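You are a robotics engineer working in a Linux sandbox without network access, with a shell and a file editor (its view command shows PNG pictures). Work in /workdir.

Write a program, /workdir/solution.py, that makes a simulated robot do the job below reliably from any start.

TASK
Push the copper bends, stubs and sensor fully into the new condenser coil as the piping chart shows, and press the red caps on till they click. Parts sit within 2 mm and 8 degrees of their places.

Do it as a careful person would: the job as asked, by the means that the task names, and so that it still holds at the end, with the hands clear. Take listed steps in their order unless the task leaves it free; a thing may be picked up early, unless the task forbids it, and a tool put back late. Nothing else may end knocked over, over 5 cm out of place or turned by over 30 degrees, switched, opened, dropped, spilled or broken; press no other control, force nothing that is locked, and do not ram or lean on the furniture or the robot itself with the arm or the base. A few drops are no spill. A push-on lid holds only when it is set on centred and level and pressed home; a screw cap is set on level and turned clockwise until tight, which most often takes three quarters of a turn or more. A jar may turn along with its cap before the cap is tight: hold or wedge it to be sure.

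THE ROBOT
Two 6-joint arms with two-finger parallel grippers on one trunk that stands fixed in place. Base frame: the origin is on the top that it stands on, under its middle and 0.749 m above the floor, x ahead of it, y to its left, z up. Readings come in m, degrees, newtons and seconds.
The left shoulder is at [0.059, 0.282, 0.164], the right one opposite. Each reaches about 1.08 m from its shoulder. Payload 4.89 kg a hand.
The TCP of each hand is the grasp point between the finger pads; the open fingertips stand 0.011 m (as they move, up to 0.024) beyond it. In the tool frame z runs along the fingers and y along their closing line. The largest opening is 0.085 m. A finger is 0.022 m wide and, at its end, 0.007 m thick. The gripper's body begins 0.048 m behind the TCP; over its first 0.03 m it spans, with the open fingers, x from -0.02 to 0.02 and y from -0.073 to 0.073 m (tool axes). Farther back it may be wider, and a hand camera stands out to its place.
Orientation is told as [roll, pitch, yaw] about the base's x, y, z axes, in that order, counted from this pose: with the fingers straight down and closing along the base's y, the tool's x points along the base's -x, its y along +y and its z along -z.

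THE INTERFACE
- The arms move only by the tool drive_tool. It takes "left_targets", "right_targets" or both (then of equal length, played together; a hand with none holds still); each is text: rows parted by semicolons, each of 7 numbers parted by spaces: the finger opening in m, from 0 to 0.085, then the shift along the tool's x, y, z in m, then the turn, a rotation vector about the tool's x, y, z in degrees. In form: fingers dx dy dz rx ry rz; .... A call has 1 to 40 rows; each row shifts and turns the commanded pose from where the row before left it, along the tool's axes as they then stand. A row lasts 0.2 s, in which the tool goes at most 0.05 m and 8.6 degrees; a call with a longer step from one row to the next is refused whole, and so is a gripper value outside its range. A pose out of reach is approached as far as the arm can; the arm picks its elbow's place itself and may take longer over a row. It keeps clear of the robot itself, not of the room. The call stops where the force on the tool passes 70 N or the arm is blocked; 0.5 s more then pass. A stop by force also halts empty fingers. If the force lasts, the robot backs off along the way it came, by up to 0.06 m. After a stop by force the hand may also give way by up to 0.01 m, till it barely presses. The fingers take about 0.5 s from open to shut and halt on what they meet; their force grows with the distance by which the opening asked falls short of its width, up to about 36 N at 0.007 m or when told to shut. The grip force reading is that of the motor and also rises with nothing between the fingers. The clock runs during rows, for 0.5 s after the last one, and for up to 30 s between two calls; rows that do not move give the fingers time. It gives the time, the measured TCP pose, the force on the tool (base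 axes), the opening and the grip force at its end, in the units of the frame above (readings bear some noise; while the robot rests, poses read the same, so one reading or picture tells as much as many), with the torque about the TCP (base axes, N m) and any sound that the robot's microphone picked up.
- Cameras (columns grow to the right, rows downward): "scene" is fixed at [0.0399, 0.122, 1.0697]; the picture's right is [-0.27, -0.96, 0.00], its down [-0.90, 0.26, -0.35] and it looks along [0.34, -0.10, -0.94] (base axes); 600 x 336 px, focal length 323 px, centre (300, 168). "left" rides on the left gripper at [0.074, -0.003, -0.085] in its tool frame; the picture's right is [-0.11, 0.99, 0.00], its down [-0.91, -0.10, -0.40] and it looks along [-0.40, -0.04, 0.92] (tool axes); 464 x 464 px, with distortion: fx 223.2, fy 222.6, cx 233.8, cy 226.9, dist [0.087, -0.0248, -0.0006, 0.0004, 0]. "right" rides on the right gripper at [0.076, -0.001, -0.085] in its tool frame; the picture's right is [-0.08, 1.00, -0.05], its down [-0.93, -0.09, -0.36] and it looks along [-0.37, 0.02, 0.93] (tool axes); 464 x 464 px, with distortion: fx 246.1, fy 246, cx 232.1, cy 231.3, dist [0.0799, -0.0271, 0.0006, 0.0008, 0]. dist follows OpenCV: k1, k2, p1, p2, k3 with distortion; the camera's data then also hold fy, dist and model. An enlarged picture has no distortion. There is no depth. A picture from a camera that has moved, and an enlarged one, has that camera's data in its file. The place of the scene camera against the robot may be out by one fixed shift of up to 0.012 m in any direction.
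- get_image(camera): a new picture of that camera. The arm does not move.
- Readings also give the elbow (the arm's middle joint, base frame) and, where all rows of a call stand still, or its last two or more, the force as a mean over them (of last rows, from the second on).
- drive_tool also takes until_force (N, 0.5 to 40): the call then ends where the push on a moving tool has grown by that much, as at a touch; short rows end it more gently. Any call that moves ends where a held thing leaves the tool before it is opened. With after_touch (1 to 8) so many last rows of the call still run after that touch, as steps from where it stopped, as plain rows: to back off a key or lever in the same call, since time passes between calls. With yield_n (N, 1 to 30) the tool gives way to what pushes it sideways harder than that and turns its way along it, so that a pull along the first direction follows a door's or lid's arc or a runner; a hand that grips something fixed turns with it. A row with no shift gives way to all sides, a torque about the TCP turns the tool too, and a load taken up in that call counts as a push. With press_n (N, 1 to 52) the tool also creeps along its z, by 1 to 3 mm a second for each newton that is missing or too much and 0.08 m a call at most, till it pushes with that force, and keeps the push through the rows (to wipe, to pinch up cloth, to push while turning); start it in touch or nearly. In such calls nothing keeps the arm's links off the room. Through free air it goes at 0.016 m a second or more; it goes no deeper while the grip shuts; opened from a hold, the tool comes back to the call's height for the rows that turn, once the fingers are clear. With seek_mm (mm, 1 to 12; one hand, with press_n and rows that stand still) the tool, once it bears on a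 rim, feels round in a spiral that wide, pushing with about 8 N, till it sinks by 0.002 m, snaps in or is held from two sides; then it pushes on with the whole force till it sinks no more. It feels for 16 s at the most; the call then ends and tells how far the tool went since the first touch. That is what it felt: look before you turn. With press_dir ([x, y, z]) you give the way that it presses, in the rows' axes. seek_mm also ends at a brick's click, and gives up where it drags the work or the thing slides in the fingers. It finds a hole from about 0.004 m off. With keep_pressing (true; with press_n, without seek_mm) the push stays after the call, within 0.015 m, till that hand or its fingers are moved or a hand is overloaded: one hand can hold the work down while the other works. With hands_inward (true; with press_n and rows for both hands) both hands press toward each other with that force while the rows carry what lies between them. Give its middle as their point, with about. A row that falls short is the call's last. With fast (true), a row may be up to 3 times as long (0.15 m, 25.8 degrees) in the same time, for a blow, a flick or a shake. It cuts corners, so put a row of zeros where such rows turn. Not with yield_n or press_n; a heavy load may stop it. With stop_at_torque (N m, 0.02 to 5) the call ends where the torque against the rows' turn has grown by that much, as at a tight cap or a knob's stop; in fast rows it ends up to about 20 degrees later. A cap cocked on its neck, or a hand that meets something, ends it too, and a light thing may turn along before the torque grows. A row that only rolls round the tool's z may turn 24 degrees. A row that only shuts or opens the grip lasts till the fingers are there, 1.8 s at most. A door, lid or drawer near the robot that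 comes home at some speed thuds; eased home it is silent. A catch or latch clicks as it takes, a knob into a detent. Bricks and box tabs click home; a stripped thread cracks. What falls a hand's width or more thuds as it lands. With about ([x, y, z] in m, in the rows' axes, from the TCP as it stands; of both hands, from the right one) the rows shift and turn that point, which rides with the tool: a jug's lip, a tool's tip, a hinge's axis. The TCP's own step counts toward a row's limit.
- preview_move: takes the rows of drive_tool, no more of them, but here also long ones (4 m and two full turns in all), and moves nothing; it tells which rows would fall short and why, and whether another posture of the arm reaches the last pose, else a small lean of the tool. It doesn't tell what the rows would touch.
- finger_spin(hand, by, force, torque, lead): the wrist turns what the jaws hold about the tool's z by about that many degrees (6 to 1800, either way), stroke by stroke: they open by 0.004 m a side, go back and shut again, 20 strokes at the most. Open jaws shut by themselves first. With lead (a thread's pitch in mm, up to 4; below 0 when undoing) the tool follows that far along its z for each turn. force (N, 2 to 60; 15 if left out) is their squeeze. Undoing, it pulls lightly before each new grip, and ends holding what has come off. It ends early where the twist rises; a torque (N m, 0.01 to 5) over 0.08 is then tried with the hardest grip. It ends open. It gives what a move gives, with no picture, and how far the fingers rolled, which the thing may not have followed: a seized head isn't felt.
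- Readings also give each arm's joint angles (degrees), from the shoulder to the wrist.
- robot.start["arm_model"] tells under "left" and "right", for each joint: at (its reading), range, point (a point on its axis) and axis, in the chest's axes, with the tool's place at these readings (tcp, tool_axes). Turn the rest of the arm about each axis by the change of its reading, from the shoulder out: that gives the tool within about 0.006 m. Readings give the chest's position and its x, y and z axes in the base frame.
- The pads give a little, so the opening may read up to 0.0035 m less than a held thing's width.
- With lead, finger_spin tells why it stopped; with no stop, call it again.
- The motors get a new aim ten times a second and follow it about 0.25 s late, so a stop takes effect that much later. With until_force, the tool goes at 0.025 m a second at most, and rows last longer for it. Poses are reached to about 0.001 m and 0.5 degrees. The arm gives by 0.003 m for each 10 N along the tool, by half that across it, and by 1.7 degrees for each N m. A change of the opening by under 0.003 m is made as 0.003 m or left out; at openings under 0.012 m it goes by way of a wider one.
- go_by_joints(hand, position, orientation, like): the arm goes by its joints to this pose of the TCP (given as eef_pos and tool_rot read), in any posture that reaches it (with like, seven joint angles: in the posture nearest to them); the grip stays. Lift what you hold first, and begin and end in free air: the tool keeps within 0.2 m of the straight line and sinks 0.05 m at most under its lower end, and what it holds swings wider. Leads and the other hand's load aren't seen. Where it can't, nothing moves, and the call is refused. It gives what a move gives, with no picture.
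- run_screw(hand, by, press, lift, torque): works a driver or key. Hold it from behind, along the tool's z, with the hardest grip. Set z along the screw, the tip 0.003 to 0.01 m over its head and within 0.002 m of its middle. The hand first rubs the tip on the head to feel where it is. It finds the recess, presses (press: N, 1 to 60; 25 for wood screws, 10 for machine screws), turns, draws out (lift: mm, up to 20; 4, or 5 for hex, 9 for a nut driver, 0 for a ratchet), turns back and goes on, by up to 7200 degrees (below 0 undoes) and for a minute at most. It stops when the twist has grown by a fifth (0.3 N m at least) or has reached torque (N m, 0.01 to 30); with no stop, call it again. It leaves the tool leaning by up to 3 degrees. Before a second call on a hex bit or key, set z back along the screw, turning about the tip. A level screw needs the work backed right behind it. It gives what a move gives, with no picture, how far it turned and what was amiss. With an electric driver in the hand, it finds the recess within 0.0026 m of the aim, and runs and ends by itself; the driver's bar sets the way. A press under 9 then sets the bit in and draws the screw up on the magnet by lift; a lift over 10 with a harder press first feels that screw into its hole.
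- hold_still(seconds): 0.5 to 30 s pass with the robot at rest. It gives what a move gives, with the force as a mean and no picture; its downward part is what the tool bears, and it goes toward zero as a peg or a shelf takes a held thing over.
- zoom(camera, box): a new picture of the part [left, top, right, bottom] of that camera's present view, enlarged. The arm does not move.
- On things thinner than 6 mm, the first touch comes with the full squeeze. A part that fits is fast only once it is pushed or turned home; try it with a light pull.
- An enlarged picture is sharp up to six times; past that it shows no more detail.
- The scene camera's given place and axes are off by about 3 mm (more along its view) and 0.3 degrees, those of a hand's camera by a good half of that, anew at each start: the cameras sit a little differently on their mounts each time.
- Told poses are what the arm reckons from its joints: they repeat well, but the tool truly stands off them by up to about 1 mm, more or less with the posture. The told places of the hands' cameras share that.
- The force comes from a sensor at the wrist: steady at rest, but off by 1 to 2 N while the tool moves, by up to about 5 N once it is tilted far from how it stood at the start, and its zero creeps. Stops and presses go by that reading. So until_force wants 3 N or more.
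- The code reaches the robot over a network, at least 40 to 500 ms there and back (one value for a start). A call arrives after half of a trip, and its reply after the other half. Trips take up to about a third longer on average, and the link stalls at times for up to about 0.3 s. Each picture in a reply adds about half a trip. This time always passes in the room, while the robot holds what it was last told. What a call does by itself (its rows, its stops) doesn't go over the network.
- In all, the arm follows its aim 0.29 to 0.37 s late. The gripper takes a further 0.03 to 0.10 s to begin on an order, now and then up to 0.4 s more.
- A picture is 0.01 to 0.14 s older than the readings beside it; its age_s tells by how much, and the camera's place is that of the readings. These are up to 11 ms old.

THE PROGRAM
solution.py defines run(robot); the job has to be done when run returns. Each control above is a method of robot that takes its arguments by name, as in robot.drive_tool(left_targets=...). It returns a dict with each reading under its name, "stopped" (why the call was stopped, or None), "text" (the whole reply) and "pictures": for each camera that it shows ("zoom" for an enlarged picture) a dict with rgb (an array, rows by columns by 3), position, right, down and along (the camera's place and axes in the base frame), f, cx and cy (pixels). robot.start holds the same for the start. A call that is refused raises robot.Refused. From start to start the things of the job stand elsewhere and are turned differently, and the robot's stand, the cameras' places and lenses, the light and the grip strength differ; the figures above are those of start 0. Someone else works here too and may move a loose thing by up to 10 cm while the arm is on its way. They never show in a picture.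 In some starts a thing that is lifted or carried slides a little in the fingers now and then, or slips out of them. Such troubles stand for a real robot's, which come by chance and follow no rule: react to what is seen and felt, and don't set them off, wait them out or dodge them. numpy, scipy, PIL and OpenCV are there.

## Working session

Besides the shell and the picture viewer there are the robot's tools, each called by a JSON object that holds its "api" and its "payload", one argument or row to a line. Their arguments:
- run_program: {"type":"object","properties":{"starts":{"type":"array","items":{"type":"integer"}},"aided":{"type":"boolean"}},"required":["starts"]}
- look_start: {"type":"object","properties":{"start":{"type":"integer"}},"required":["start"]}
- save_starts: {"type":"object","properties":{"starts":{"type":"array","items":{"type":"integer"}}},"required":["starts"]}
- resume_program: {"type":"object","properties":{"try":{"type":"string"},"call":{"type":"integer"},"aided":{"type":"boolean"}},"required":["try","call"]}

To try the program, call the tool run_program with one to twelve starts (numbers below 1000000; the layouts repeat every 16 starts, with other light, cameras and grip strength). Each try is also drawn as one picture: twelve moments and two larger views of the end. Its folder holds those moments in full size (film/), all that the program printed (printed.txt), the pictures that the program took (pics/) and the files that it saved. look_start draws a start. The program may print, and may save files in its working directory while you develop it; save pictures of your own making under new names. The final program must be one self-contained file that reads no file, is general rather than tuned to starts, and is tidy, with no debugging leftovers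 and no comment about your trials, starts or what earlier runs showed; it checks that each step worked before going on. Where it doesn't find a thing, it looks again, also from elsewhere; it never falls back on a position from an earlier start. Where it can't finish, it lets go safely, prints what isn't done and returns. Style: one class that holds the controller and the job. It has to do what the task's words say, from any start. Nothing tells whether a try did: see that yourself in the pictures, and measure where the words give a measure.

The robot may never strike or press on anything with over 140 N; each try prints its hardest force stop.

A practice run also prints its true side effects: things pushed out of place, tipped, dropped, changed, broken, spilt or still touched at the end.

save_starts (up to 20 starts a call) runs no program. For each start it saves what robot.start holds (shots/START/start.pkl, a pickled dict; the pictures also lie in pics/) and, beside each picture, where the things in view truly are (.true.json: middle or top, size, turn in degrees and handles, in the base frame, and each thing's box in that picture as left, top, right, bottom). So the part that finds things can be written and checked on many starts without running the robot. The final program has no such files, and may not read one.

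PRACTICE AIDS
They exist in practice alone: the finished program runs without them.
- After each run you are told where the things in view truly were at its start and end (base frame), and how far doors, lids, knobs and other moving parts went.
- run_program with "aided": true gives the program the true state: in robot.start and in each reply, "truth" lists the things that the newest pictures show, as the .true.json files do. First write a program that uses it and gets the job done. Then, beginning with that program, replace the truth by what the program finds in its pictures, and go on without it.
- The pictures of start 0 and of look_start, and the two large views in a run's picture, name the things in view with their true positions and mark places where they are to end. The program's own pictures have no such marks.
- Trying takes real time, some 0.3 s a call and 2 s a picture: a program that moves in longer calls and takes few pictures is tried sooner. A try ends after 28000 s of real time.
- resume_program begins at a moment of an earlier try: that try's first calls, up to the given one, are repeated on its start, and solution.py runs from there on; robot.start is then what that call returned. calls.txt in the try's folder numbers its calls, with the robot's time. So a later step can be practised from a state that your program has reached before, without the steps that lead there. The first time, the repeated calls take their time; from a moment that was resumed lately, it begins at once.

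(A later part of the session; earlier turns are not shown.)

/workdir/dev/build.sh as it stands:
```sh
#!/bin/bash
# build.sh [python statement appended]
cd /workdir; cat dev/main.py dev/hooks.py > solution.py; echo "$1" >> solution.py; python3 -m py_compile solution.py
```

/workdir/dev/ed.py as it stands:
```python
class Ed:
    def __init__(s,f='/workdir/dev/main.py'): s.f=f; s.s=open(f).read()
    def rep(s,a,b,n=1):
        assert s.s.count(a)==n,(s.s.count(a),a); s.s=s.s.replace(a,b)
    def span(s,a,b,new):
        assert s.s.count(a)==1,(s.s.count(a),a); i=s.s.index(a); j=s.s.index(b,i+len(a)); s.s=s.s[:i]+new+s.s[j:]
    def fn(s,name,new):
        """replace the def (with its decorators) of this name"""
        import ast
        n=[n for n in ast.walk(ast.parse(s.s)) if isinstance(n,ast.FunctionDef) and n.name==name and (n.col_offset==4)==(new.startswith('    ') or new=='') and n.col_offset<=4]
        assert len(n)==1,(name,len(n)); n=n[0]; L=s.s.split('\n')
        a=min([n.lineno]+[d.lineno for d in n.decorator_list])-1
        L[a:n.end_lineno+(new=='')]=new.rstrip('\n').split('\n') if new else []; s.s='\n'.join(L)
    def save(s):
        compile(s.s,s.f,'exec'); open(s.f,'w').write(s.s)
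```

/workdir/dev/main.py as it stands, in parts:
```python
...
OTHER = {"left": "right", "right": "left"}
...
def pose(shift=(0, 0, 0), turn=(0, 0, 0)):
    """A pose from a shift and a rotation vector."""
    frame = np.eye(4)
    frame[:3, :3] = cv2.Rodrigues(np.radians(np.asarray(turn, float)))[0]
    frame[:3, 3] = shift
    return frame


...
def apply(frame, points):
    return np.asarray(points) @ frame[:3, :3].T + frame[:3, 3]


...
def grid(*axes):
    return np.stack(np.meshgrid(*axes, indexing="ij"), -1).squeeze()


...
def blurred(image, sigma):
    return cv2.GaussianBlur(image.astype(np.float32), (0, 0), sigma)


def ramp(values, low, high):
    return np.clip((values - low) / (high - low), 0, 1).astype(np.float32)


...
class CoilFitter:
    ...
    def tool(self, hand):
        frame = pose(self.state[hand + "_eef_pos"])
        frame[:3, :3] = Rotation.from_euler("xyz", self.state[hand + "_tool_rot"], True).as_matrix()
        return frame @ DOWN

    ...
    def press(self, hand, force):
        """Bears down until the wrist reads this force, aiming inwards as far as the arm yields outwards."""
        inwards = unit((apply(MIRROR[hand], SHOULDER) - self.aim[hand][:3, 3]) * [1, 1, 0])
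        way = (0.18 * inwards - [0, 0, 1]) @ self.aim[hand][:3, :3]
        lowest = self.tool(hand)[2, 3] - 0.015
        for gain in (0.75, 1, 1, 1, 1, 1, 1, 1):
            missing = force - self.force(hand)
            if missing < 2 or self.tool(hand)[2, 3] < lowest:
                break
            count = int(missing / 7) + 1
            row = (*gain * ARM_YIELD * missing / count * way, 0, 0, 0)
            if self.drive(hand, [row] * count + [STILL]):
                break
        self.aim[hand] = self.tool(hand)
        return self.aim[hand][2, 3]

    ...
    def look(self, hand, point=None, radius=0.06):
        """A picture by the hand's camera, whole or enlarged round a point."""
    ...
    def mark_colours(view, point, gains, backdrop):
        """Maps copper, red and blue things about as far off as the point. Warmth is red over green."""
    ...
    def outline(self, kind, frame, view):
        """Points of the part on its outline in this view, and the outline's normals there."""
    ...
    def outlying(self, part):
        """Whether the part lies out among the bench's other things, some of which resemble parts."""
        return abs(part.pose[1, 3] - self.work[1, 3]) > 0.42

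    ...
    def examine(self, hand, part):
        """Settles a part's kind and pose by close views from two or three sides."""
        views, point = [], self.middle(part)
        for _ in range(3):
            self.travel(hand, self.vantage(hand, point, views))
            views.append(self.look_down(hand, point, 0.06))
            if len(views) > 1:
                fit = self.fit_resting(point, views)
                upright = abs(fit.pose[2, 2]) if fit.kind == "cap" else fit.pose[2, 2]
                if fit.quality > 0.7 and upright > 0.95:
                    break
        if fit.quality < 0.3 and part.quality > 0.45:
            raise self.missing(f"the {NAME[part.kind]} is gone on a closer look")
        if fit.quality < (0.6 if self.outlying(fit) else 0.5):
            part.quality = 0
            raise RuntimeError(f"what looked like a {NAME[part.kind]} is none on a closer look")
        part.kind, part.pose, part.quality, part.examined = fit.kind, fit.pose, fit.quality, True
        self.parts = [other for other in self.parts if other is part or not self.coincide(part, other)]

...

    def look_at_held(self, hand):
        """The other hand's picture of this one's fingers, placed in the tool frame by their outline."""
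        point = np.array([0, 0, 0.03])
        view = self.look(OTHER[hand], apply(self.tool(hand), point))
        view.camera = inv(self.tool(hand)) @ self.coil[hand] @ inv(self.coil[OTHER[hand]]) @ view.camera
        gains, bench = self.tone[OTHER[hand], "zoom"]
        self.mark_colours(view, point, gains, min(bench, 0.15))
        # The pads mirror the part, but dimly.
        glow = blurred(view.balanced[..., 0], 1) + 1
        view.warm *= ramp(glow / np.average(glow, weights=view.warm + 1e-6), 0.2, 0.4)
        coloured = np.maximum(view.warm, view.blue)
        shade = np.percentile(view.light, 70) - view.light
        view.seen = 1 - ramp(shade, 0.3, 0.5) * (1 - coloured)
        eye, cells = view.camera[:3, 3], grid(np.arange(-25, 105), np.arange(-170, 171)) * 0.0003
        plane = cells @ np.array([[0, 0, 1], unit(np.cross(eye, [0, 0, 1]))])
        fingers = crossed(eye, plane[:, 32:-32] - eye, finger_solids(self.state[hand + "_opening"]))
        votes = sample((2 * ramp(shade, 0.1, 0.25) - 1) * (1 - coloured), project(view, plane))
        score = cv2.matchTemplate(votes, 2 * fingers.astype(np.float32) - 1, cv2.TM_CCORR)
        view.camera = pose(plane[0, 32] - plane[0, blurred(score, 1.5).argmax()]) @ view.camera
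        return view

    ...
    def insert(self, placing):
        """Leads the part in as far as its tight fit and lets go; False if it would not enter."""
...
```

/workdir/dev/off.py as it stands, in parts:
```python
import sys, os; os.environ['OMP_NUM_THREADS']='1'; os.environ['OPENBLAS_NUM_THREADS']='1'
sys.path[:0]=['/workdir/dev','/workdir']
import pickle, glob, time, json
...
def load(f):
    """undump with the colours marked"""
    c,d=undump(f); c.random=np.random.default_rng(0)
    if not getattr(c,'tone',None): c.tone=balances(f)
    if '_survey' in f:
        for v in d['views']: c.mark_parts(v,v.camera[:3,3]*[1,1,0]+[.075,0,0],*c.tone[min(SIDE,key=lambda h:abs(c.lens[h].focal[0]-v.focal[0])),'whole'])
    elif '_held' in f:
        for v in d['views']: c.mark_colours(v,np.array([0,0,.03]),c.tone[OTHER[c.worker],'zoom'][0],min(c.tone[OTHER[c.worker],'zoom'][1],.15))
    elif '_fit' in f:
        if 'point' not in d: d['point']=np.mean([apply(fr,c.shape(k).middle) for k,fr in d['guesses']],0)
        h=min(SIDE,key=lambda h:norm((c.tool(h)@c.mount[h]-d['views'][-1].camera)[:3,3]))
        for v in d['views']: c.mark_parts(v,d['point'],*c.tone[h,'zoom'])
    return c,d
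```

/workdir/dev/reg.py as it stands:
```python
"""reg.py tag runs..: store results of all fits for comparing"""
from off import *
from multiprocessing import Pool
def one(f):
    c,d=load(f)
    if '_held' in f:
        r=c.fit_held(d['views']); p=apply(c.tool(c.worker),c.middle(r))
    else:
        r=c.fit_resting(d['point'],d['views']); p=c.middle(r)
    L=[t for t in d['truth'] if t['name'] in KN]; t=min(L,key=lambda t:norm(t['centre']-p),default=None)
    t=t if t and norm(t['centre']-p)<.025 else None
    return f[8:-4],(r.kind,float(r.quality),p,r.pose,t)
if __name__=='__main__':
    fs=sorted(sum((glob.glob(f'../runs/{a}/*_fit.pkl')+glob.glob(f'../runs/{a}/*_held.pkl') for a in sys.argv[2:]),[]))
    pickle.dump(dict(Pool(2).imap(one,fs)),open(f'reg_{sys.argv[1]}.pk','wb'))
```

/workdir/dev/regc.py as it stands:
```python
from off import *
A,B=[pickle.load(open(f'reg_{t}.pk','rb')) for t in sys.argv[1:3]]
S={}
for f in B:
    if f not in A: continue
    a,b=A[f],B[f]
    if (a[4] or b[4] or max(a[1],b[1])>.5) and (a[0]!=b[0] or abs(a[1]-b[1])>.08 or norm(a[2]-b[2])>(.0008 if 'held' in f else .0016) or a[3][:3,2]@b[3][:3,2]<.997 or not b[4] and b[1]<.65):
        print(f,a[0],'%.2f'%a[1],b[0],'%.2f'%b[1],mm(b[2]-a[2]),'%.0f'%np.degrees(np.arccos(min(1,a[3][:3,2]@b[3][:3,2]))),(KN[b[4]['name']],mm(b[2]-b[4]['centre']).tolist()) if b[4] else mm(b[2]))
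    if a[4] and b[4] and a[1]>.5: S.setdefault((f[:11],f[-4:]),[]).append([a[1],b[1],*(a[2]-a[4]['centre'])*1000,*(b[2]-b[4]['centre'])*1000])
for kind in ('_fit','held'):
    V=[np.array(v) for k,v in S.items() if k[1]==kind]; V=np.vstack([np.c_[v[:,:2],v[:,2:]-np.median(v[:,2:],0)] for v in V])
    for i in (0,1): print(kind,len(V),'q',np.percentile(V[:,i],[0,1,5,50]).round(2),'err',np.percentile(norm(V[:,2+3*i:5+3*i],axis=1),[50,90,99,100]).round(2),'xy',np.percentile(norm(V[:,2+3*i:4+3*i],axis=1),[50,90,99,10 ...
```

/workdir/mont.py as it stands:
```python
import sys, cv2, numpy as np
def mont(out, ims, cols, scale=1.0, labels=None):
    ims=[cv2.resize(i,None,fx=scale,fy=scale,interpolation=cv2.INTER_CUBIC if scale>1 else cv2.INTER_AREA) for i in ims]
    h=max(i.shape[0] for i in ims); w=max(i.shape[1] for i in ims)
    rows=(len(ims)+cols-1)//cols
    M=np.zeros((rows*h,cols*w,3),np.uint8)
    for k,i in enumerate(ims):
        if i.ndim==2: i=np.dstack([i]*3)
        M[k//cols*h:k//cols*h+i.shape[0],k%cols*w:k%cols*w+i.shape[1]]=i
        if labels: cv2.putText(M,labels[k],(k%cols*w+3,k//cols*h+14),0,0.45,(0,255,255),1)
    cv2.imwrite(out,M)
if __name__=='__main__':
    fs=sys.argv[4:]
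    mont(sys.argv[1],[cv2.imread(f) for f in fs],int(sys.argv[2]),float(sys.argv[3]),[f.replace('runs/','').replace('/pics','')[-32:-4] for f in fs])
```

View /workdir/pics/a.png

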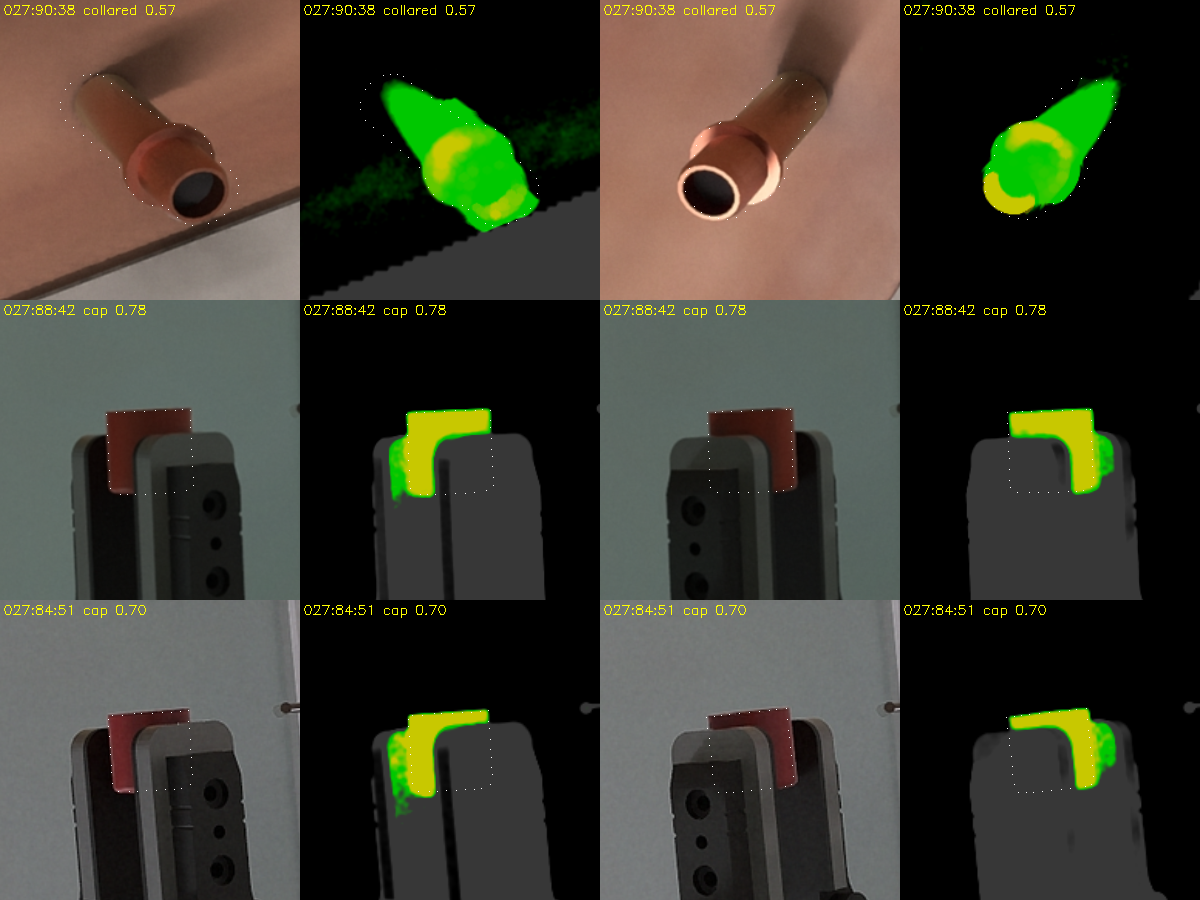

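```bash
cd /workdir/dev; cat > /tmp/e.py <<'E'
import sys; sys.path.insert(0,'/workdir/dev')
from ed import Ed
e=Ed()
e.span('''    def look_at_held(self, hand):
''','''        eye, cells = view.camera[:3, 3], grid(np.arange(-25, 105)''','''    def mark_held(self, view, point, gains, bench):
        """Marks the colours of a part in the fingers, without its dim mirror image on the pads."""
        self.mark_colours(view, point, gains, min(bench, 0.15))
        glow = blurred(view.balanced[..., 0], 1) + 1
        view.warm *= ramp(glow / np.average(glow, weights=view.warm + 1e-6), 0.2, 0.4)

    def look_at_held(self, hand):
        """The other hand's picture of this one's fingers, placed in the tool frame by their outline."""
        point = np.array([0, 0, 0.03])
        view = self.look(OTHER[hand], apply(self.tool(hand), point))
        view.camera = inv(self.tool(hand)) @ self.coil[hand] @ inv(self.coil[OTHER[hand]]) @ view.camera
        self.mark_held(view, point, *self.tone[OTHER[hand], "zoom"])
        coloured = np.maximum(view.warm, view.blue)
        shade = np.percentile(view.light, 70) - view.light
        view.seen = 1 - ramp(shade, 0.3, 0.5) * (1 - coloured)
''')
e.rep("return abs(part.pose[1, 3] - self.work[1, 3]) > 0.42","return part.pose[1, 3] - self.work[1, 3] > 0.42")
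e.rep('''"""Whether the part lies out among the bench's other things, some of which resemble parts."""''','''"""Whether the part is out among the test leads, whose plugs resemble caps and lying stubs."""''')
e.rep('''        if fit.quality < (0.6 if self.outlying(fit) else 0.5):
''','''        doubtful = self.outlying(fit) and (fit.kind == "cap" or upright < 0.9)
        if fit.quality < (0.6 if doubtful else 0.5):
''')
e.rep("count = int(missing / 7) + 1","count = int(missing / 4) + 1")
e.save()
e=Ed('/workdir/dev/off.py')
e.rep('''        for v in d['views']: c.mark_colours(v,np.array([0,0,.03]),c.tone[OTHER[c.worker],'zoom'][0],min(c.tone[OTHER[c.worker],'zoom'][1],.15))
''','''        for v in d['views']:
            c.mark_held(v,np.array([0,0,.03]),*c.tone[OTHER[c.worker],'zoom'])
            v.seen=1-ramp(np.percentile(v.light,70)-v.light,.3,.5)*(1-np.maximum(v.warm,v.blue))
''')
e.save()
E
python3 /tmp/e.py; awk 'length>110' main.py; cp reg_new.pk reg_old.pk; sed -e "s/glob.glob(f'..\/runs\/{a}\/\*_fit.pkl')+//" reg.py > regh.py; time python3 regh.py h '018_*' '025_*' '023_*' '027_*'; sed -i "s/for kind in ('_fit','held'):/for kind in sorted({k[1] for k in S}):/" regc.py; python3 regc.py old h | cut -c1-150
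```

```text
018_start47/055_held cap 0.78 cap 0.82 [ 0.3 -0.3 -0.5] 6 ('cap', [0.0, 0.3, 1.2])
018_start48/019_held short 0.77 short 0.87 [ 0.   0.  -0.1] 1 ('short', [0.6, -0.8, 0.6])
018_start48/029_held collared 0.80 collared 0.92 [-0.  0.  0.] 0 ('collared', [0.3, 0.1, 0.7])
held 428 q [0.64 0.7  0.77 0.91] err [0.83 1.52 2.38 2.75] xy [0.57 1.11 1.68 2.11]
held 428 q [0.67 0.74 0.8  0.92] err [0.81 1.53 2.34 2.73] xy [0.56 1.12 1.68 2.17]
real	0m40.215s
user	1m15.616s
sys	0m2.986s
```

```bash
cd /workdir/dev; cp main.py main_v13.py; ./build.sh "MAXT=3000; MAXSET=20"; grep -v "home 17" /tmp/simx.txt | grep -A6 "home " | cut -c1-190 | head -16; grep -c home /tmp/simx.txt
```

```text
49: home 16 y -0.16 t 1420 cpu 77 drops 0 downs 100
     the right hand has no clear way ['handle', 'pick', 'pick', 'travel', 'travel'] [286. 352.  18.] z[-0. -0.  1.] base[638. 152.]
     the right hand has no clear way ['handle', 'pick', 'pick', 'travel', 'travel'] [286. 352.  18.] z[-0. -0.  1.] base[638. 153.]
     the right hand has no clear way ['handle', 'pick', 'pick', 'travel', 'travel'] [286. 351.  17.] z[ 0. -0.  1.] base[639. 152.]
     the right hand has no clear way ['handle', 'pick', 'pick', 'travel', 'travel'] [286. 352.  18.] z[ 0. -0.  1.] base[638. 153.]
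     the right hand has no clear way ['handle', 'pick', 'pick', 'travel', 'travel'] [286. 352.  18.] z[0. 0. 1.] base[639. 152.]
     slow short 17s
--
58: home 16 y -0.21 t 1690 cpu 147 drops 0 downs 202
       grips 164 with room 0 best 1.0 near []
     drag
       grips 150 with room 0 best 1.0 near []
     drag
     slow short 17s
48
```

{"api": "run_program", "payload": {
  "starts": [89,96,97,98,99,100,101,102,103,104,105,106],
  "aided": true
}}

```text
start 89: the program ran to its end; ended at 1498 s after 671 calls; force stops 0; side effects: none; picture: runs/030_start89/film.png
truly, at the start (base frame, m): short return bend middle [0.469, -0.039, 0.015], turned -47.0 degrees; short return bend middle [0.66, 0.094, 0.015], turned 73.0 degrees; short return bend middle [0.205, -0.071, 0.015], turned 167.0 degrees; short return bend middle [0.307, 0.265, 0.015], turned -135.0 degrees; short return bend middle [0.456, -0.253, 0.015], turned -35.0 degrees; short return bend middle [0.482, -0.312, 0.015], turned -10.0 degrees; short return bend middle [0.322, -0.557, 0.015], turned -3.0 degrees; short return bend middle [0.244, -0.293, 0.015], turned -158.0 degrees; tall crossover bend middle [0.415, 0.155, 0.031], turned -93.0 degrees; necked liquid stub middle [0.468, 0.223, 0.018], turned 7.0 degrees; collared gas stub middle [0.504, -0.112, 0.021], turned -179.0 degrees; tall crossover bend middle [0.381, -0.454, 0.031], turned -93.0 degrees; necked liquid stub middle [0.454, -0.178, 0.018], turned -93.0 degrees; collared gas stub middle [0.329, -0.448, 0.029], turned -17.0 degrees; blue coil sensor middle [0.413, -0.137, 0.017], turned 176.0 degrees; red dust cap middle [0.447, -0.099, 0.005], turned -128.0 degrees
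truly, at the end (base frame, m): short return bend middle [0.345, -0.315, 0.1], turned -33.0 degrees; short return bend middle [0.356, -0.116, 0.1], turned 27.0 degrees; short return bend middle [0.348, -0.017, 0.1], turned -93.0 degrees; short return bend middle [0.364, 0.021, 0.1], turned 147.0 degrees; short return bend middle [0.359, -0.07, 0.1], turned -33.0 degrees; short return bend middle [0.35, -0.223, 0.1], turned -33.0 degrees; short return bend middle [0.361, -0.277, 0.1], turned 87.0 degrees; short return bend middle [0.352, -0.177, 0.1], turned -153.0 degrees; tall crossover bend middle [0.359, -0.07, 0.108], turned -123.0 degrees; necked liquid stub middle [0.368, -0.14, 0.103], turned -59.0 degrees; collared gas stub middle [0.334, -0.276, 0.106], turned -140.0 degrees; tall crossover bend middle [0.35, -0.223, 0.108], turned -123.0 degrees; necked liquid stub middle [0.341, -0.154, 0.103], turned -23.0 degrees; collared gas stub middle [0.375, -0.018, 0.106], turned -18.0 degrees; blue coil sensor middle [0.313, -0.145, 0.088], turned 158.0 degrees; red dust cap middle [0.375, -0.018, 0.127], turned 93.0 degrees
All parts are pressed home.

start 96: the program ran to its end; ended at 1138 s after 589 calls; force stops 0; side effects: none; picture: runs/030_start96/film.png
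truly, at the start (base frame, m): short return bend middle [0.48, 0.374, 0.01], turned -121.0 degrees; short return bend middle [0.541, 0.283, 0.01], turned 82.0 degrees; short return bend middle [0.413, 0.41, 0.01], turned 75.0 degrees; short return bend middle [0.439, -0.16, 0.01], turned -117.0 degrees; short return bend middle [0.436, -0.428, 0.01], turned -75.0 degrees; short return bend middle [0.198, -0.427, 0.01], turned 73.0 degrees; short return bend middle [0.482, -0.335, 0.01], turned 116.0 degrees; tall crossover bend middle [0.374, 0.302, 0.026], turned -93.0 degrees; collared gas stub middle [0.444, 0.158, 0.017], turned -113.0 degrees; tall crossover bend middle [0.353, -0.319, 0.026], turned -92.0 degrees; collared gas stub middle [0.343, -0.43, 0.017], turned -91.0 degrees; red dust cap middle [0.239, -0.09, 0.0], turned -61.0 degrees; red dust cap middle [0.446, -0.279, 0.0], turned 8.0 degrees; piping chart middle [0.584, -0.048, 0.122], turned -93.0 degrees
truly, at the end (base frame, m): short return bend middle [0.324, 0.158, 0.096], turned 148.0 degrees; short return bend middle [0.31, 0.12, 0.096], turned 88.0 degrees; short return bend middle [0.322, 0.065, 0.096], turned 148.0 degrees; short return bend middle [0.32, 0.019, 0.096], turned 28.0 degrees; short return bend middle [0.313, -0.183, 0.096], turned 148.0 degrees; short return bend middle [0.328, -0.145, 0.096], turned 88.0 degrees; short return bend middle [0.318, -0.044, 0.096], turned -152.0 degrees; short return bend middle [0.317, -0.09, 0.096], turned 148.0 degrees; tall crossover bend middle [0.322, 0.065, 0.105], turned -122.0 degrees; necked liquid stub middle [0.333, -0.005, 0.1], turned -87.0 degrees; collared gas stub middle [0.337, 0.119, 0.103], turned -115.0 degrees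; tall crossover bend middle [0.316, -0.09, 0.105], turned -122.0 degrees; necked liquid stub middle [0.305, -0.02, 0.1], turned -51.0 degrees; collared gas stub middle [0.301, -0.144, 0.103], turned -94.0 degrees; blue coil sensor middle [0.277, -0.011, 0.085], turned 33.0 degrees; red dust cap middle [0.301, -0.144, 0.124], turned -91.0 degrees
All parts are pressed home.

start 97: the program ran to its end; ended at 1125 s after 585 calls; force stops 0; side effects: none; picture: runs/030_start97/film.png
truly, at the start (base frame, m): short return bend middle [0.618, 0.343, 0.018], turned -126.0 degrees; short return bend middle [0.228, 0.119, 0.018], turned -139.0 degrees; short return bend middle [0.313, 0.387, 0.018], turned -147.0 degrees; short return bend middle [0.214, 0.259, 0.018], turned 117.0 degrees; short return bend middle [0.291, -0.227, 0.018], turned 114.0 degrees; short return bend middle [0.443, -0.431, 0.018], turned -47.0 degrees; short return bend middle [0.584, -0.284, 0.018], turned 115.0 degrees; short return bend middle [0.658, -0.35, 0.018], turned 78.0 degrees; tall crossover bend middle [0.38, 0.276, 0.033], turned -85.0 degrees; necked liquid stub middle [0.431, 0.052, 0.021], turned 1.0 degrees; collared gas stub middle [0.545, 0.274, 0.024], turned 130.0 degrees; tall crossover bend middle [0.431, -0.332, 0.033], turned -85.0 degrees; necked liquid stub middle [0.617, -0.374, 0.021], turned -52.0 degrees; collared gas stub middle [0.464, -0.055, 0.024], turned -107.0 degrees; red dust cap middle [0.296, -0.116, 0.008], turned 91.0 degrees; red dust cap middle [0.457, 0.083, 0.008], turned -62.0 degrees
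truly, at the end (base frame, m): short return bend middle [0.356, 0.043, 0.101], turned 155.0 degrees; short return bend middle [0.36, -0.002, 0.101], turned -145.0 degrees; short return bend middle [0.349, 0.132, 0.101], turned 155.0 degrees; short return bend middle [0.339, 0.094, 0.101], turned 95.0 degrees; short return bend middle [0.376, -0.195, 0.101], turned 155.0 degrees; short return bend middle [0.386, -0.157, 0.101], turned -85.0 degrees; short return bend middle [0.365, -0.061, 0.101], turned -145.0 degrees; short return bend middle [0.369, -0.106, 0.101], turned -25.0 degrees; tall crossover bend middle [0.356, 0.043, 0.109], turned 65.0 degrees; necked liquid stub middle [0.375, -0.023, 0.104], turned 96.0 degrees; collared gas stub middle [0.365, 0.096, 0.107], turned 61.0 degrees; tall crossover bend middle [0.369, -0.106, 0.109], turned 65.0 degrees; necked liquid stub middle [0.35, -0.04, 0.104], turned -77.0 degrees; collared gas stub middle [0.361, -0.159, 0.107], turned 169.0 degrees; blue coil sensor middle [0.322, -0.035, 0.09], turned 59.0 degrees; red dust cap middle [0.361, -0.159, 0.128], turned 111.0 degrees
All parts are pressed home.

start 98: the program ran to its end; ended at 1147 s after 592 calls; force stops 0; side effects: none; picture: runs/030_start98/film.png
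truly, at the start (base frame, m): short return bend middle [0.223, 0.166, 0.015], turned 36.0 degrees; short return bend middle [0.361, 0.354, 0.015], turned -13.0 degrees; short return bend middle [0.409, 0.16, 0.015], turned -44.0 degrees; short return bend middle [0.412, 0.014, 0.019], turned -141.0 degrees; short return bend middle [0.276, 0.025, 0.015], turned 100.0 degrees; short return bend middle [0.592, -0.289, 0.015], turned -74.0 degrees; short return bend middle [0.432, -0.421, 0.015], turned -49.0 degrees; short return bend middle [0.505, -0.163, 0.015], turned 136.0 degrees; tall crossover bend middle [0.384, 0.274, 0.03], turned -87.0 degrees; necked liquid stub middle [0.466, 0.382, 0.018], turned -95.0 degrees; collared gas stub middle [0.467, -0.071, 0.021], turned 51.0 degrees; tall crossover bend middle [0.414, -0.335, 0.03], turned -87.0 degrees; necked liquid stub middle [0.515, -0.045, 0.018], turned -103.0 degrees; collared gas stub middle [0.514, -0.284, 0.021], turned 109.0 degrees; red dust cap middle [0.28, 0.369, 0.005], turned -121.0 degrees; red dust cap middle [0.252, -0.309, 0.005], turned -125.0 degrees
truly, at the end (base frame, m): short return bend middle [0.336, 0.097, 0.1], turned -87.0 degrees; short return bend middle [0.347, 0.135, 0.1], turned -27.0 degrees; short return bend middle [0.352, 0.044, 0.1], turned -27.0 degrees; short return bend middle [0.357, -0.063, 0.1], turned -147.0 degrees; short return bend middle [0.354, -0.002, 0.1], turned 33.0 degrees; short return bend middle [0.359, -0.109, 0.1], turned -27.0 degrees; short return bend middle [0.375, -0.162, 0.1], turned -87.0 degrees; short return bend middle [0.364, -0.2, 0.1], turned 153.0 degrees; tall crossover bend middle [0.352, 0.044, 0.108], turned 63.0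 degrees; necked liquid stub middle [0.368, -0.024, 0.103], turned -153.0 degrees; collared gas stub middle [0.362, 0.098, 0.106], turned 57.0 degrees; tall crossover bend middle [0.359, -0.109, 0.108], turned 63.0 degrees; necked liquid stub middle [0.343, -0.041, 0.103], turned -157.0 degrees; collared gas stub middle [0.349, -0.163, 0.106], turned 118.0 degrees; blue coil sensor middle [0.314, -0.035, 0.088], turned 151.0 degrees; red dust cap middle [0.362, 0.098, 0.127], turned -121.0 degrees
All parts are pressed home.

start 99: the program ran to its end; ended at 1089 s after 601 calls; force stops 0; side effects: none; picture: runs/030_start99/film.png
truly, at the start (base frame, m): short return bend middle [0.457, 0.25, 0.012], turned -68.0 degrees; short return bend middle [0.247, -0.002, 0.012], turned -75.0 degrees; short return bend middle [0.429, -0.023, 0.012], turned -111.0 degrees; short return bend middle [0.563, 0.105, 0.012], turned -26.0 degrees; short return bend middle [0.238, -0.089, 0.012], turned -62.0 degrees; short return bend middle [0.424, -0.199, 0.012], turned -122.0 degrees; short return bend middle [0.441, -0.297, 0.012], turned -159.0 degrees; short return bend middle [0.562, -0.503, 0.012], turned -155.0 degrees; tall crossover bend middle [0.403, 0.141, 0.029], turned -95.0 degrees; necked liquid stub middle [0.32, 0.241, 0.016], turned 140.0 degrees; collared gas stub middle [0.44, -0.127, 0.019], turned -156.0 degrees; tall crossover bend middle [0.351, -0.466, 0.029], turned -95.0 degrees; collared gas stub middle [0.238, -0.299, 0.019], turned -110.0 degrees; blue coil sensor middle [0.496, -0.092, 0.014], turned -180.0 degrees; red dust cap middle [0.504, 0.046, 0.002], turned -63.0 degrees; red dust cap middle [0.194,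 -0.396, 0.002], turned 22.0 degrees
truly, at the end (base frame, m): short return bend middle [0.347, 0.014, 0.1], turned -35.0 degrees; short return bend middle [0.331, -0.024, 0.1], turned 85.0 degrees; short return bend middle [0.339, -0.08, 0.1], turned 145.0 degrees; short return bend middle [0.318, -0.331, 0.1], turned -35.0 degrees; short return bend middle [0.335, -0.127, 0.1], turned 25.0 degrees; short return bend middle [0.33, -0.19, 0.1], turned -155.0 degrees; short return bend middle [0.326, -0.237, 0.1], turned 145.0 degrees; short return bend middle [0.335, -0.293, 0.1], turned -95.0 degrees; tall crossover bend middle [0.34, -0.08, 0.108], turned -125.0 degrees; necked liquid stub middle [0.347, -0.152, 0.104], turned 72.0 degrees; collared gas stub middle [0.308, -0.291, 0.106], turned -165.0 degrees; tall crossover bend middle [0.326, -0.237, 0.108], turned -125.0 degrees; necked liquid stub middle [0.319, -0.165, 0.104], turned 112.0 degrees; collared gas stub middle [0.358, -0.027, 0.106], turned -42.0 degrees; blue coil sensor middle [0.29, -0.156, 0.088], turned 178.0 degrees; red dust cap middle [0.358, -0.027, 0.128], turned -70.0 degrees
All parts are pressed home.

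start 100: the program ran to its end; ended at 1501 s after 759 calls; force stops 1, the hardest at 74 N; side effects: none; picture: runs/030_start100/film.png
truly, at the start (base frame, m): short return bend middle [0.34, 0.39, 0.012], turned 124.0 degrees; short return bend middle [0.217, 0.176, -0.001], turned 99.0 degrees; short return bend middle [0.221, 0.237, 0.012], turned -62.0 degrees; short return bend middle [0.395, 0.061, 0.012], turned -9.0 degrees; short return bend middle [0.409, -0.035, 0.012], turned 88.0 degrees; short return bend middle [0.399, -0.414, 0.012], turned -131.0 degrees; short return bend middle [0.357, -0.024, 0.012], turned -75.0 degrees; short return bend middle [0.139, -0.291, 0.012], turned -130.0 degrees; tall crossover bend middle [0.355, 0.285, 0.027], turned -95.0 degrees; necked liquid stub middle [0.226, 0.408, 0.015], turned 118.0 degrees; collared gas stub middle [0.445, 0.127, 0.018], turned -36.0 degrees; tall crossover bend middle [0.304, -0.323, 0.027], turned -95.0 degrees; collared gas stub middle [0.187, -0.049, 0.018], turned -29.0 degrees; blue coil sensor middle [0.359, -0.135, 0.014], turned -81.0 degrees; red dust cap middle [0.359, -0.172, 0.002], turned -64.0 degrees; red dust cap middle [0.45, -0.245, 0.002], turned -27.0 degrees
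truly, at the end (base frame, m): short return bend middle [0.301, 0.149, 0.095], turned 145.0 degrees; short return bend middle [0.28, -0.09, 0.095], turned -35.0 degrees; short return bend middle [0.293, 0.06, 0.095], turned -35.0 degrees; short return bend middle [0.285, 0.113, 0.095], turned 85.0 degrees; short return bend middle [0.284, -0.045, 0.095], turned 25.0 degrees; short return bend middle [0.289, -0.143, 0.095], turned -95.0 degrees; short return bend middle [0.289, 0.015, 0.095], turned -155.0 degrees; short return bend middle [0.273, -0.18, 0.095], turned 145.0 degrees; tall crossover bend middle [0.293, 0.06, 0.103], turned -125.0 degrees; necked liquid stub middle [0.3, -0.009, 0.098], turned 140.0 degrees; collared gas stub middle [0.31, 0.111, 0.101], turned -39.0 degrees; tall crossover bend middle [0.28, -0.09, 0.103], turned -125.0 degrees; necked liquid stub middle [0.273, -0.022, 0.098], turned -159.0 degrees; collared gas stub middle [0.263, -0.141, 0.101], turned -33.0 degrees; blue coil sensor middle [0.246, -0.012, 0.084], turned -129.0 degrees; red dust cap middle [0.31, 0.111, 0.122], turned 66.0 degrees
All parts are pressed home.

start 101: the program ran to its end; ended at 1210 s after 631 calls; force stops 0; side effects: none; picture: runs/030_start101/film.png
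truly, at the start (base frame, m): short return bend middle [0.461, 0.008, 0.019], turned -64.0 degrees; short return bend middle [0.358, 0.323, 0.019], turned -152.0 degrees; short return bend middle [0.188, -0.043, 0.019], turned 149.0 degrees; short return bend middle [0.45, -0.103, 0.019], turned 99.0 degrees; short return bend middle [0.406, -0.178, 0.019], turned -131.0 degrees; short return bend middle [0.46, -0.357, 0.019], turned -128.0 degrees; short return bend middle [0.222, -0.145, 0.006], turned -69.0 degrees; short return bend middle [0.178, -0.323, 0.019], turned 78.0 degrees; tall crossover bend middle [0.37, 0.217, 0.035], turned -92.0 degrees; necked liquid stub middle [0.239, 0.282, 0.022], turned 9.0 degrees; collared gas stub middle [0.276, 0.072, 0.033], turned 10.0 degrees; tall crossover bend middle [0.341, -0.387, 0.035], turned -94.0 degrees; necked liquid stub middle [0.216, -0.219, 0.022], turned 82.0 degrees; collared gas stub middle [0.289, -0.527, 0.025], turned 110.0 degrees; red dust cap middle [0.252, -0.033, 0.009], turned 0.0 degrees; red dust cap middle [0.259, -0.314, 0.009], turned 152.0 degrees
truly, at the end (base frame, m): short return bend middle [0.319, 0.073, 0.105], turned -33.0 degrees; short return bend middle [0.304, 0.035, 0.105], turned -93.0 degrees; short return bend middle [0.302, -0.269, 0.105], turned 147.0 degrees; short return bend middle [0.312, -0.067, 0.105], turned -153.0 degrees; short return bend middle [0.307, -0.176, 0.105], turned 147.0 degrees; short return bend middle [0.318, -0.231, 0.105], turned -93.0 degrees; short return bend middle [0.315, -0.02, 0.105], turned -33.0 degrees; short return bend middle [0.309, -0.129, 0.105], turned 27.0 degrees; tall crossover bend middle [0.315, -0.02, 0.114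], turned -123.0 degrees; necked liquid stub middle [0.325, -0.091, 0.109], turned 23.0 degrees; tall crossover bend middle [0.307, -0.176, 0.114], turned -123.0 degrees; necked liquid stub middle [0.297, -0.105, 0.109], turned 32.0 degrees; collared gas stub middle [0.291, -0.23, 0.112], turned 103.0 degrees; blue coil sensor middle [0.269, -0.096, 0.094], turned 28.0 degrees; red dust cap middle [0.291, -0.23, 0.133], turned -2.0 degrees; red dust cap middle [0.331, 0.034, 0.133], turned -135.0 degrees
All parts are pressed home.

start 102: the program ran to its end; ended at 1068 s after 593 calls; force stops 0; side effects: none; picture: runs/030_start102/film.png
truly, at the start (base frame, m): short return bend middle [0.233, 0.184, 0.011], turned -9.0 degrees; short return bend middle [0.392, 0.039, 0.016], turned 5.0 degrees; short return bend middle [0.467, 0.147, 0.011], turned -46.0 degrees; short return bend middle [0.372, 0.373, 0.011], turned -131.0 degrees; short return bend middle [0.194, -0.246, 0.011], turned 135.0 degrees; short return bend middle [0.173, -0.29, 0.011], turned -171.0 degrees; short return bend middle [0.42, -0.464, 0.011], turned -21.0 degrees; short return bend middle [0.268, -0.454, 0.011], turned 66.0 degrees; tall crossover bend middle [0.402, 0.258, 0.027], turned -97.0 degrees; necked liquid stub middle [0.581, 0.222, 0.015], turned -174.0 degrees; collared gas stub middle [0.511, 0.304, 0.018], turned -23.0 degrees; tall crossover bend middle [0.33, -0.347, 0.027], turned -97.0 degrees; collared gas stub middle [0.4, -0.186, 0.018], turned -5.0 degrees; blue coil sensor middle [0.438, 0.0, 0.013], turned 82.0 degrees; red dust cap middle [0.259, 0.144, 0.002], turned -154.0 degrees; red dust cap middle [0.475, 0.008, 0.002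], turned -128.0 degrees
truly, at the end (base frame, m): short return bend middle [0.325, 0.09, 0.096], turned 83.0 degrees; short return bend middle [0.327, -0.009, 0.096], turned 23.0 degrees; short return bend middle [0.332, 0.036, 0.096], turned -37.0 degrees; short return bend middle [0.343, 0.126, 0.096], turned 143.0 degrees; short return bend middle [0.303, -0.205, 0.096], turned 143.0 degrees; short return bend middle [0.314, -0.115, 0.096], turned 143.0 degrees; short return bend middle [0.321, -0.169, 0.096], turned 83.0 degrees; short return bend middle [0.319, -0.069, 0.096], turned 23.0 degrees; tall crossover bend middle [0.332, 0.036, 0.104], turned -127.0 degrees; necked liquid stub middle [0.337, -0.033, 0.099], turned 125.0 degrees; collared gas stub middle [0.351, 0.087, 0.102], turned 45.0 degrees; tall crossover bend middle [0.314, -0.115, 0.104], turned -127.0 degrees; necked liquid stub middle [0.309, -0.045, 0.099], turned 61.0 degrees; collared gas stub middle [0.295, -0.166, 0.102], turned -13.0 degrees; blue coil sensor middle [0.282, -0.035, 0.085], turned 72.0 degrees; red dust cap middle [0.351, 0.087, 0.123], turned -161.0 degrees
All parts are pressed home.

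start 103: the program ran to its end; ended at 1710 s after 850 calls; force stops 1, the hardest at 79 N; side effects: none; picture: runs/030_start103/film.png
truly, at the start (base frame, m): short return bend middle [0.306, 0.325, 0.016], turned 92.0 degrees; short return bend middle [0.554, 0.252, 0.016], turned -22.0 degrees; short return bend middle [0.246, 0.168, 0.016], turned 103.0 degrees; short return bend middle [0.25, -0.021, 0.016], turned 36.0 degrees; short return bend middle [0.272, -0.513, 0.016], turned -47.0 degrees; short return bend middle [0.409, -0.196, 0.004], turned -47.0 degrees; short return bend middle [0.419, -0.298, 0.016], turned -13.0 degrees; short return bend middle [0.499, -0.454, 0.016], turned 145.0 degrees; tall crossover bend middle [0.403, 0.209, 0.031], turned -94.0 degrees; necked liquid stub middle [0.454, 0.071, 0.019], turned -156.0 degrees; collared gas stub middle [0.248, 0.041, 0.022], turned -107.0 degrees; tall crossover bend middle [0.364, -0.4, 0.031], turned -94.0 degrees; necked liquid stub middle [0.422, -0.129, 0.019], turned 55.0 degrees; collared gas stub middle [0.254, -0.207, 0.022], turned 167.0 degrees; blue coil sensor middle [0.43, -0.013, 0.018], turned 110.0 degrees; red dust cap middle [0.484, 0.116, 0.006], turned -25.0 degrees
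truly, at the end (base frame, m): short return bend middle [0.343, -0.063, 0.099], turned -154.0 degrees; short return bend middle [0.351, 0.071, 0.099], turned -34.0 degrees; short return bend middle [0.336, 0.035, 0.099], turned -94.0 degrees; short return bend middle [0.33, -0.256, 0.099], turned -34.0 degrees; short return bend middle [0.345, -0.22, 0.099], turned 86.0 degrees; short return bend middle [0.345, -0.018, 0.099], turned -34.0 degrees; short return bend middle [0.338, -0.123, 0.099], turned 26.0 degrees; short return bend middle [0.336, -0.167, 0.099], turned 146.0 degrees; tall crossover bend middle [0.346, -0.018, 0.107], turned -124.0 degrees; necked liquid stub middle [0.354, -0.086, 0.102], turned -28.0 degrees; collared gas stub middle [0.362, 0.033, 0.105], turned -19.0 degrees; tall crossover bend middle [0.335, -0.167, 0.107], turned -124.0 degrees; necked liquid stub middle [0.327, -0.099, 0.102], turned 9.0 degrees; collared gas stub middle [0.32, -0.219, 0.105], turned -103.0 degrees; blue coil sensor middle [0.3, -0.091, 0.088], turned 169.0 degrees; red dust cap middle [0.362, 0.033, 0.126], turned -69.0 degrees
All parts are pressed home.

start 104: the program ran to its end; ended at 1224 s after 584 calls; force stops 1, the hardest at 70 N; side effects: none; picture: runs/030_start104/film.png
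truly, at the start (base frame, m): short return bend middle [0.603, 0.191, 0.018], turned 136.0 degrees; short return bend middle [0.438, -0.114, 0.018], turned -90.0 degrees; short return bend middle [0.518, 0.232, 0.018], turned 101.0 degrees; short return bend middle [0.246, 0.286, 0.018], turned -105.0 degrees; short return bend middle [0.276, -0.482, 0.018], turned -87.0 degrees; short return bend middle [0.323, -0.477, 0.018], turned -35.0 degrees; short return bend middle [0.498, -0.395, 0.018], turned -130.0 degrees; short return bend middle [0.409, -0.483, 0.018], turned 66.0 degrees; tall crossover bend middle [0.405, 0.241, 0.034], turned -93.0 degrees; necked liquid stub middle [0.433, -0.045, 0.021], turned -62.0 degrees; collared gas stub middle [0.471, -0.141, 0.024], turned -110.0 degrees; tall crossover bend middle [0.371, -0.368, 0.034], turned -93.0 degrees; necked liquid stub middle [0.479, -0.243, 0.021], turned -125.0 degrees; collared gas stub middle [0.418, -0.226, 0.024], turned -65.0 degrees; red dust cap middle [0.571, 0.309, 0.008], turned -55.0 degrees; red dust cap middle [0.439, 0.017, 0.008], turned -71.0 degrees
truly, at the end (base frame, m): short return bend middle [0.348, 0.017, 0.105], turned 147.0 degrees; short return bend middle [0.334, -0.232, 0.105], turned -33.0 degrees; short return bend middle [0.338, 0.073, 0.105], turned -93.0 degrees; short return bend middle [0.339, -0.139, 0.105], turned -33.0 degrees; short return bend middle [0.342, -0.092, 0.105], turned 27.0 degrees; short return bend middle [0.345, -0.03, 0.105], turned -153.0 degrees; short return bend middle [0.35, -0.194, 0.105], turned 87.0 degrees; tall crossover bend middle [0.348, 0.017, 0.113], turned -123.0 degrees; necked liquid stub middle [0.33, -0.068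, 0.108], turned -106.0 degrees; collared gas stub middle [0.365, 0.071, 0.111], turned -113.0 degrees; tall crossover bend middle [0.339, -0.139, 0.113], turned -123.0 degrees; necked liquid stub middle [0.358, -0.054, 0.108], turned 171.0 degrees; collared gas stub middle [0.323, -0.193, 0.111], turned -71.0 degrees; blue coil sensor middle [0.301, -0.059, 0.093], turned 54.0 degrees; red dust cap middle [0.365, 0.071, 0.133], turned -59.0 degrees; red dust cap middle [0.323, -0.193, 0.133], turned 122.0 degrees
All parts are pressed home.

start 105: the program ran to its end; ended at 1115 s after 616 calls; force stops 1, the hardest at 70 N; side effects: none; picture: runs/030_start105/film.png
truly, at the start (base frame, m): short return bend middle [0.469, -0.039, 0.015], turned -47.0 degrees; short return bend middle [0.66, 0.095, 0.015], turned 73.0 degrees; short return bend middle [0.205, -0.071, 0.015], turned 167.0 degrees; short return bend middle [0.307, 0.266, 0.015], turned -135.0 degrees; short return bend middle [0.456, -0.253, 0.015], turned -35.0 degrees; short return bend middle [0.482, -0.311, 0.015], turned -10.0 degrees; short return bend middle [0.323, -0.557, 0.015], turned -3.0 degrees; short return bend middle [0.244, -0.293, 0.015], turned -158.0 degrees; tall crossover bend middle [0.415, 0.155, 0.031], turned -93.0 degrees; necked liquid stub middle [0.468, 0.223, 0.018], turned 7.0 degrees; collared gas stub middle [0.504, -0.112, 0.021], turned -179.0 degrees; tall crossover bend middle [0.381, -0.454, 0.031], turned -93.0 degrees; necked liquid stub middle [0.454, -0.178, 0.018], turned -93.0 degrees; collared gas stub middle [0.33, -0.448, 0.029], turned -17.0 degrees; blue coil sensor middle [0.413, -0.137, 0.017], turned 176.0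 degrees; red dust cap middle [0.447, -0.099, 0.005], turned -128.0 degrees
truly, at the end (base frame, m): short return bend middle [0.345, -0.314, 0.1], turned -33.0 degrees; short return bend middle [0.348, -0.017, 0.1], turned 87.0 degrees; short return bend middle [0.359, -0.07, 0.1], turned 147.0 degrees; short return bend middle [0.364, 0.021, 0.1], turned 147.0 degrees; short return bend middle [0.356, -0.116, 0.1], turned 27.0 degrees; short return bend middle [0.35, -0.223, 0.1], turned -33.0 degrees; short return bend middle [0.361, -0.277, 0.1], turned 87.0 degrees; short return bend middle [0.353, -0.178, 0.1], turned -153.0 degrees; tall crossover bend middle [0.359, -0.07, 0.108], turned -123.0 degrees; necked liquid stub middle [0.368, -0.14, 0.103], turned -58.0 degrees; collared gas stub middle [0.334, -0.276, 0.106], turned 178.0 degrees; tall crossover bend middle [0.35, -0.223, 0.108], turned -123.0 degrees; necked liquid stub middle [0.341, -0.154, 0.103], turned -83.0 degrees; collared gas stub middle [0.375, -0.018, 0.106], turned -18.0 degrees; blue coil sensor middle [0.313, -0.145, 0.088], turned -175.0 degrees; red dust cap middle [0.375, -0.018, 0.127], turned 94.0 degrees
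All parts are pressed home.

start 106: the program ran to its end; ended at 1202 s after 637 calls; force stops 0; side effects: none; picture: runs/030_start106/film.png
truly, at the start (base frame, m): short return bend middle [0.451, 0.279, 0.014], turned 93.0 degrees; short return bend middle [0.508, 0.159, 0.014], turned -53.0 degrees; short return bend middle [0.351, 0.272, 0.014], turned -65.0 degrees; short return bend middle [0.422, -0.036, 0.014], turned -13.0 degrees; short return bend middle [0.228, -0.192, 0.014], turned -154.0 degrees; short return bend middle [0.455, -0.209, 0.014], turned -118.0 degrees; short return bend middle [0.384, -0.295, 0.001], turned 84.0 degrees; short return bend middle [0.175, -0.539, 0.014], turned -141.0 degrees; tall crossover bend middle [0.394, 0.162, 0.03], turned -94.0 degrees; necked liquid stub middle [0.414, 0.256, 0.017], turned -122.0 degrees; collared gas stub middle [0.465, 0.03, 0.02], turned -80.0 degrees; tall crossover bend middle [0.348, -0.453, 0.03], turned -94.0 degrees; necked liquid stub middle [0.427, -0.281, 0.017], turned 42.0 degrees; collared gas stub middle [0.319, -0.572, 0.02], turned 23.0 degrees; red dust cap middle [0.221, -0.271, 0.004], turned 121.0 degrees; red dust cap middle [0.443, -0.14, 0.004], turned -54.0 degrees
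truly, at the end (base frame, m): short return bend middle [0.332, -0.069, 0.099], turned 146.0 degrees; short return bend middle [0.323, -0.014, 0.099], turned 86.0 degrees; short return bend middle [0.339, 0.023, 0.099], turned -34.0 degrees; short return bend middle [0.314, -0.314, 0.099], turned -34.0 degrees; short return bend middle [0.324, -0.176, 0.099], turned -154.0 degrees; short return bend middle [0.33, -0.277, 0.099], turned -94.0 degrees; short return bend middle [0.328, -0.115, 0.099], turned 26.0 degrees; short return bend middle [0.321, -0.222, 0.099], turned -34.0 degrees; tall crossover bend middle [0.332, -0.069, 0.107], turned -124.0 degrees; necked liquid stub middle [0.34, -0.139, 0.103], turned 171.0 degrees; collared gas stub middle [0.303, -0.275, 0.106], turned -86.0 degrees; tall crossover bend middle [0.321, -0.222, 0.107], turned -124.0 degrees; necked liquid stub middle [0.313, -0.152, 0.103], turned -9.0 degrees; collared gas stub middle [0.349, -0.016, 0.106], turned 16.0 degrees; blue coil sensor middle [0.285, -0.143, 0.088], turned 140.0 degrees; red dust cap middle [0.349, -0.016, 0.127], turned -170.0 degrees
All parts are pressed home.
```

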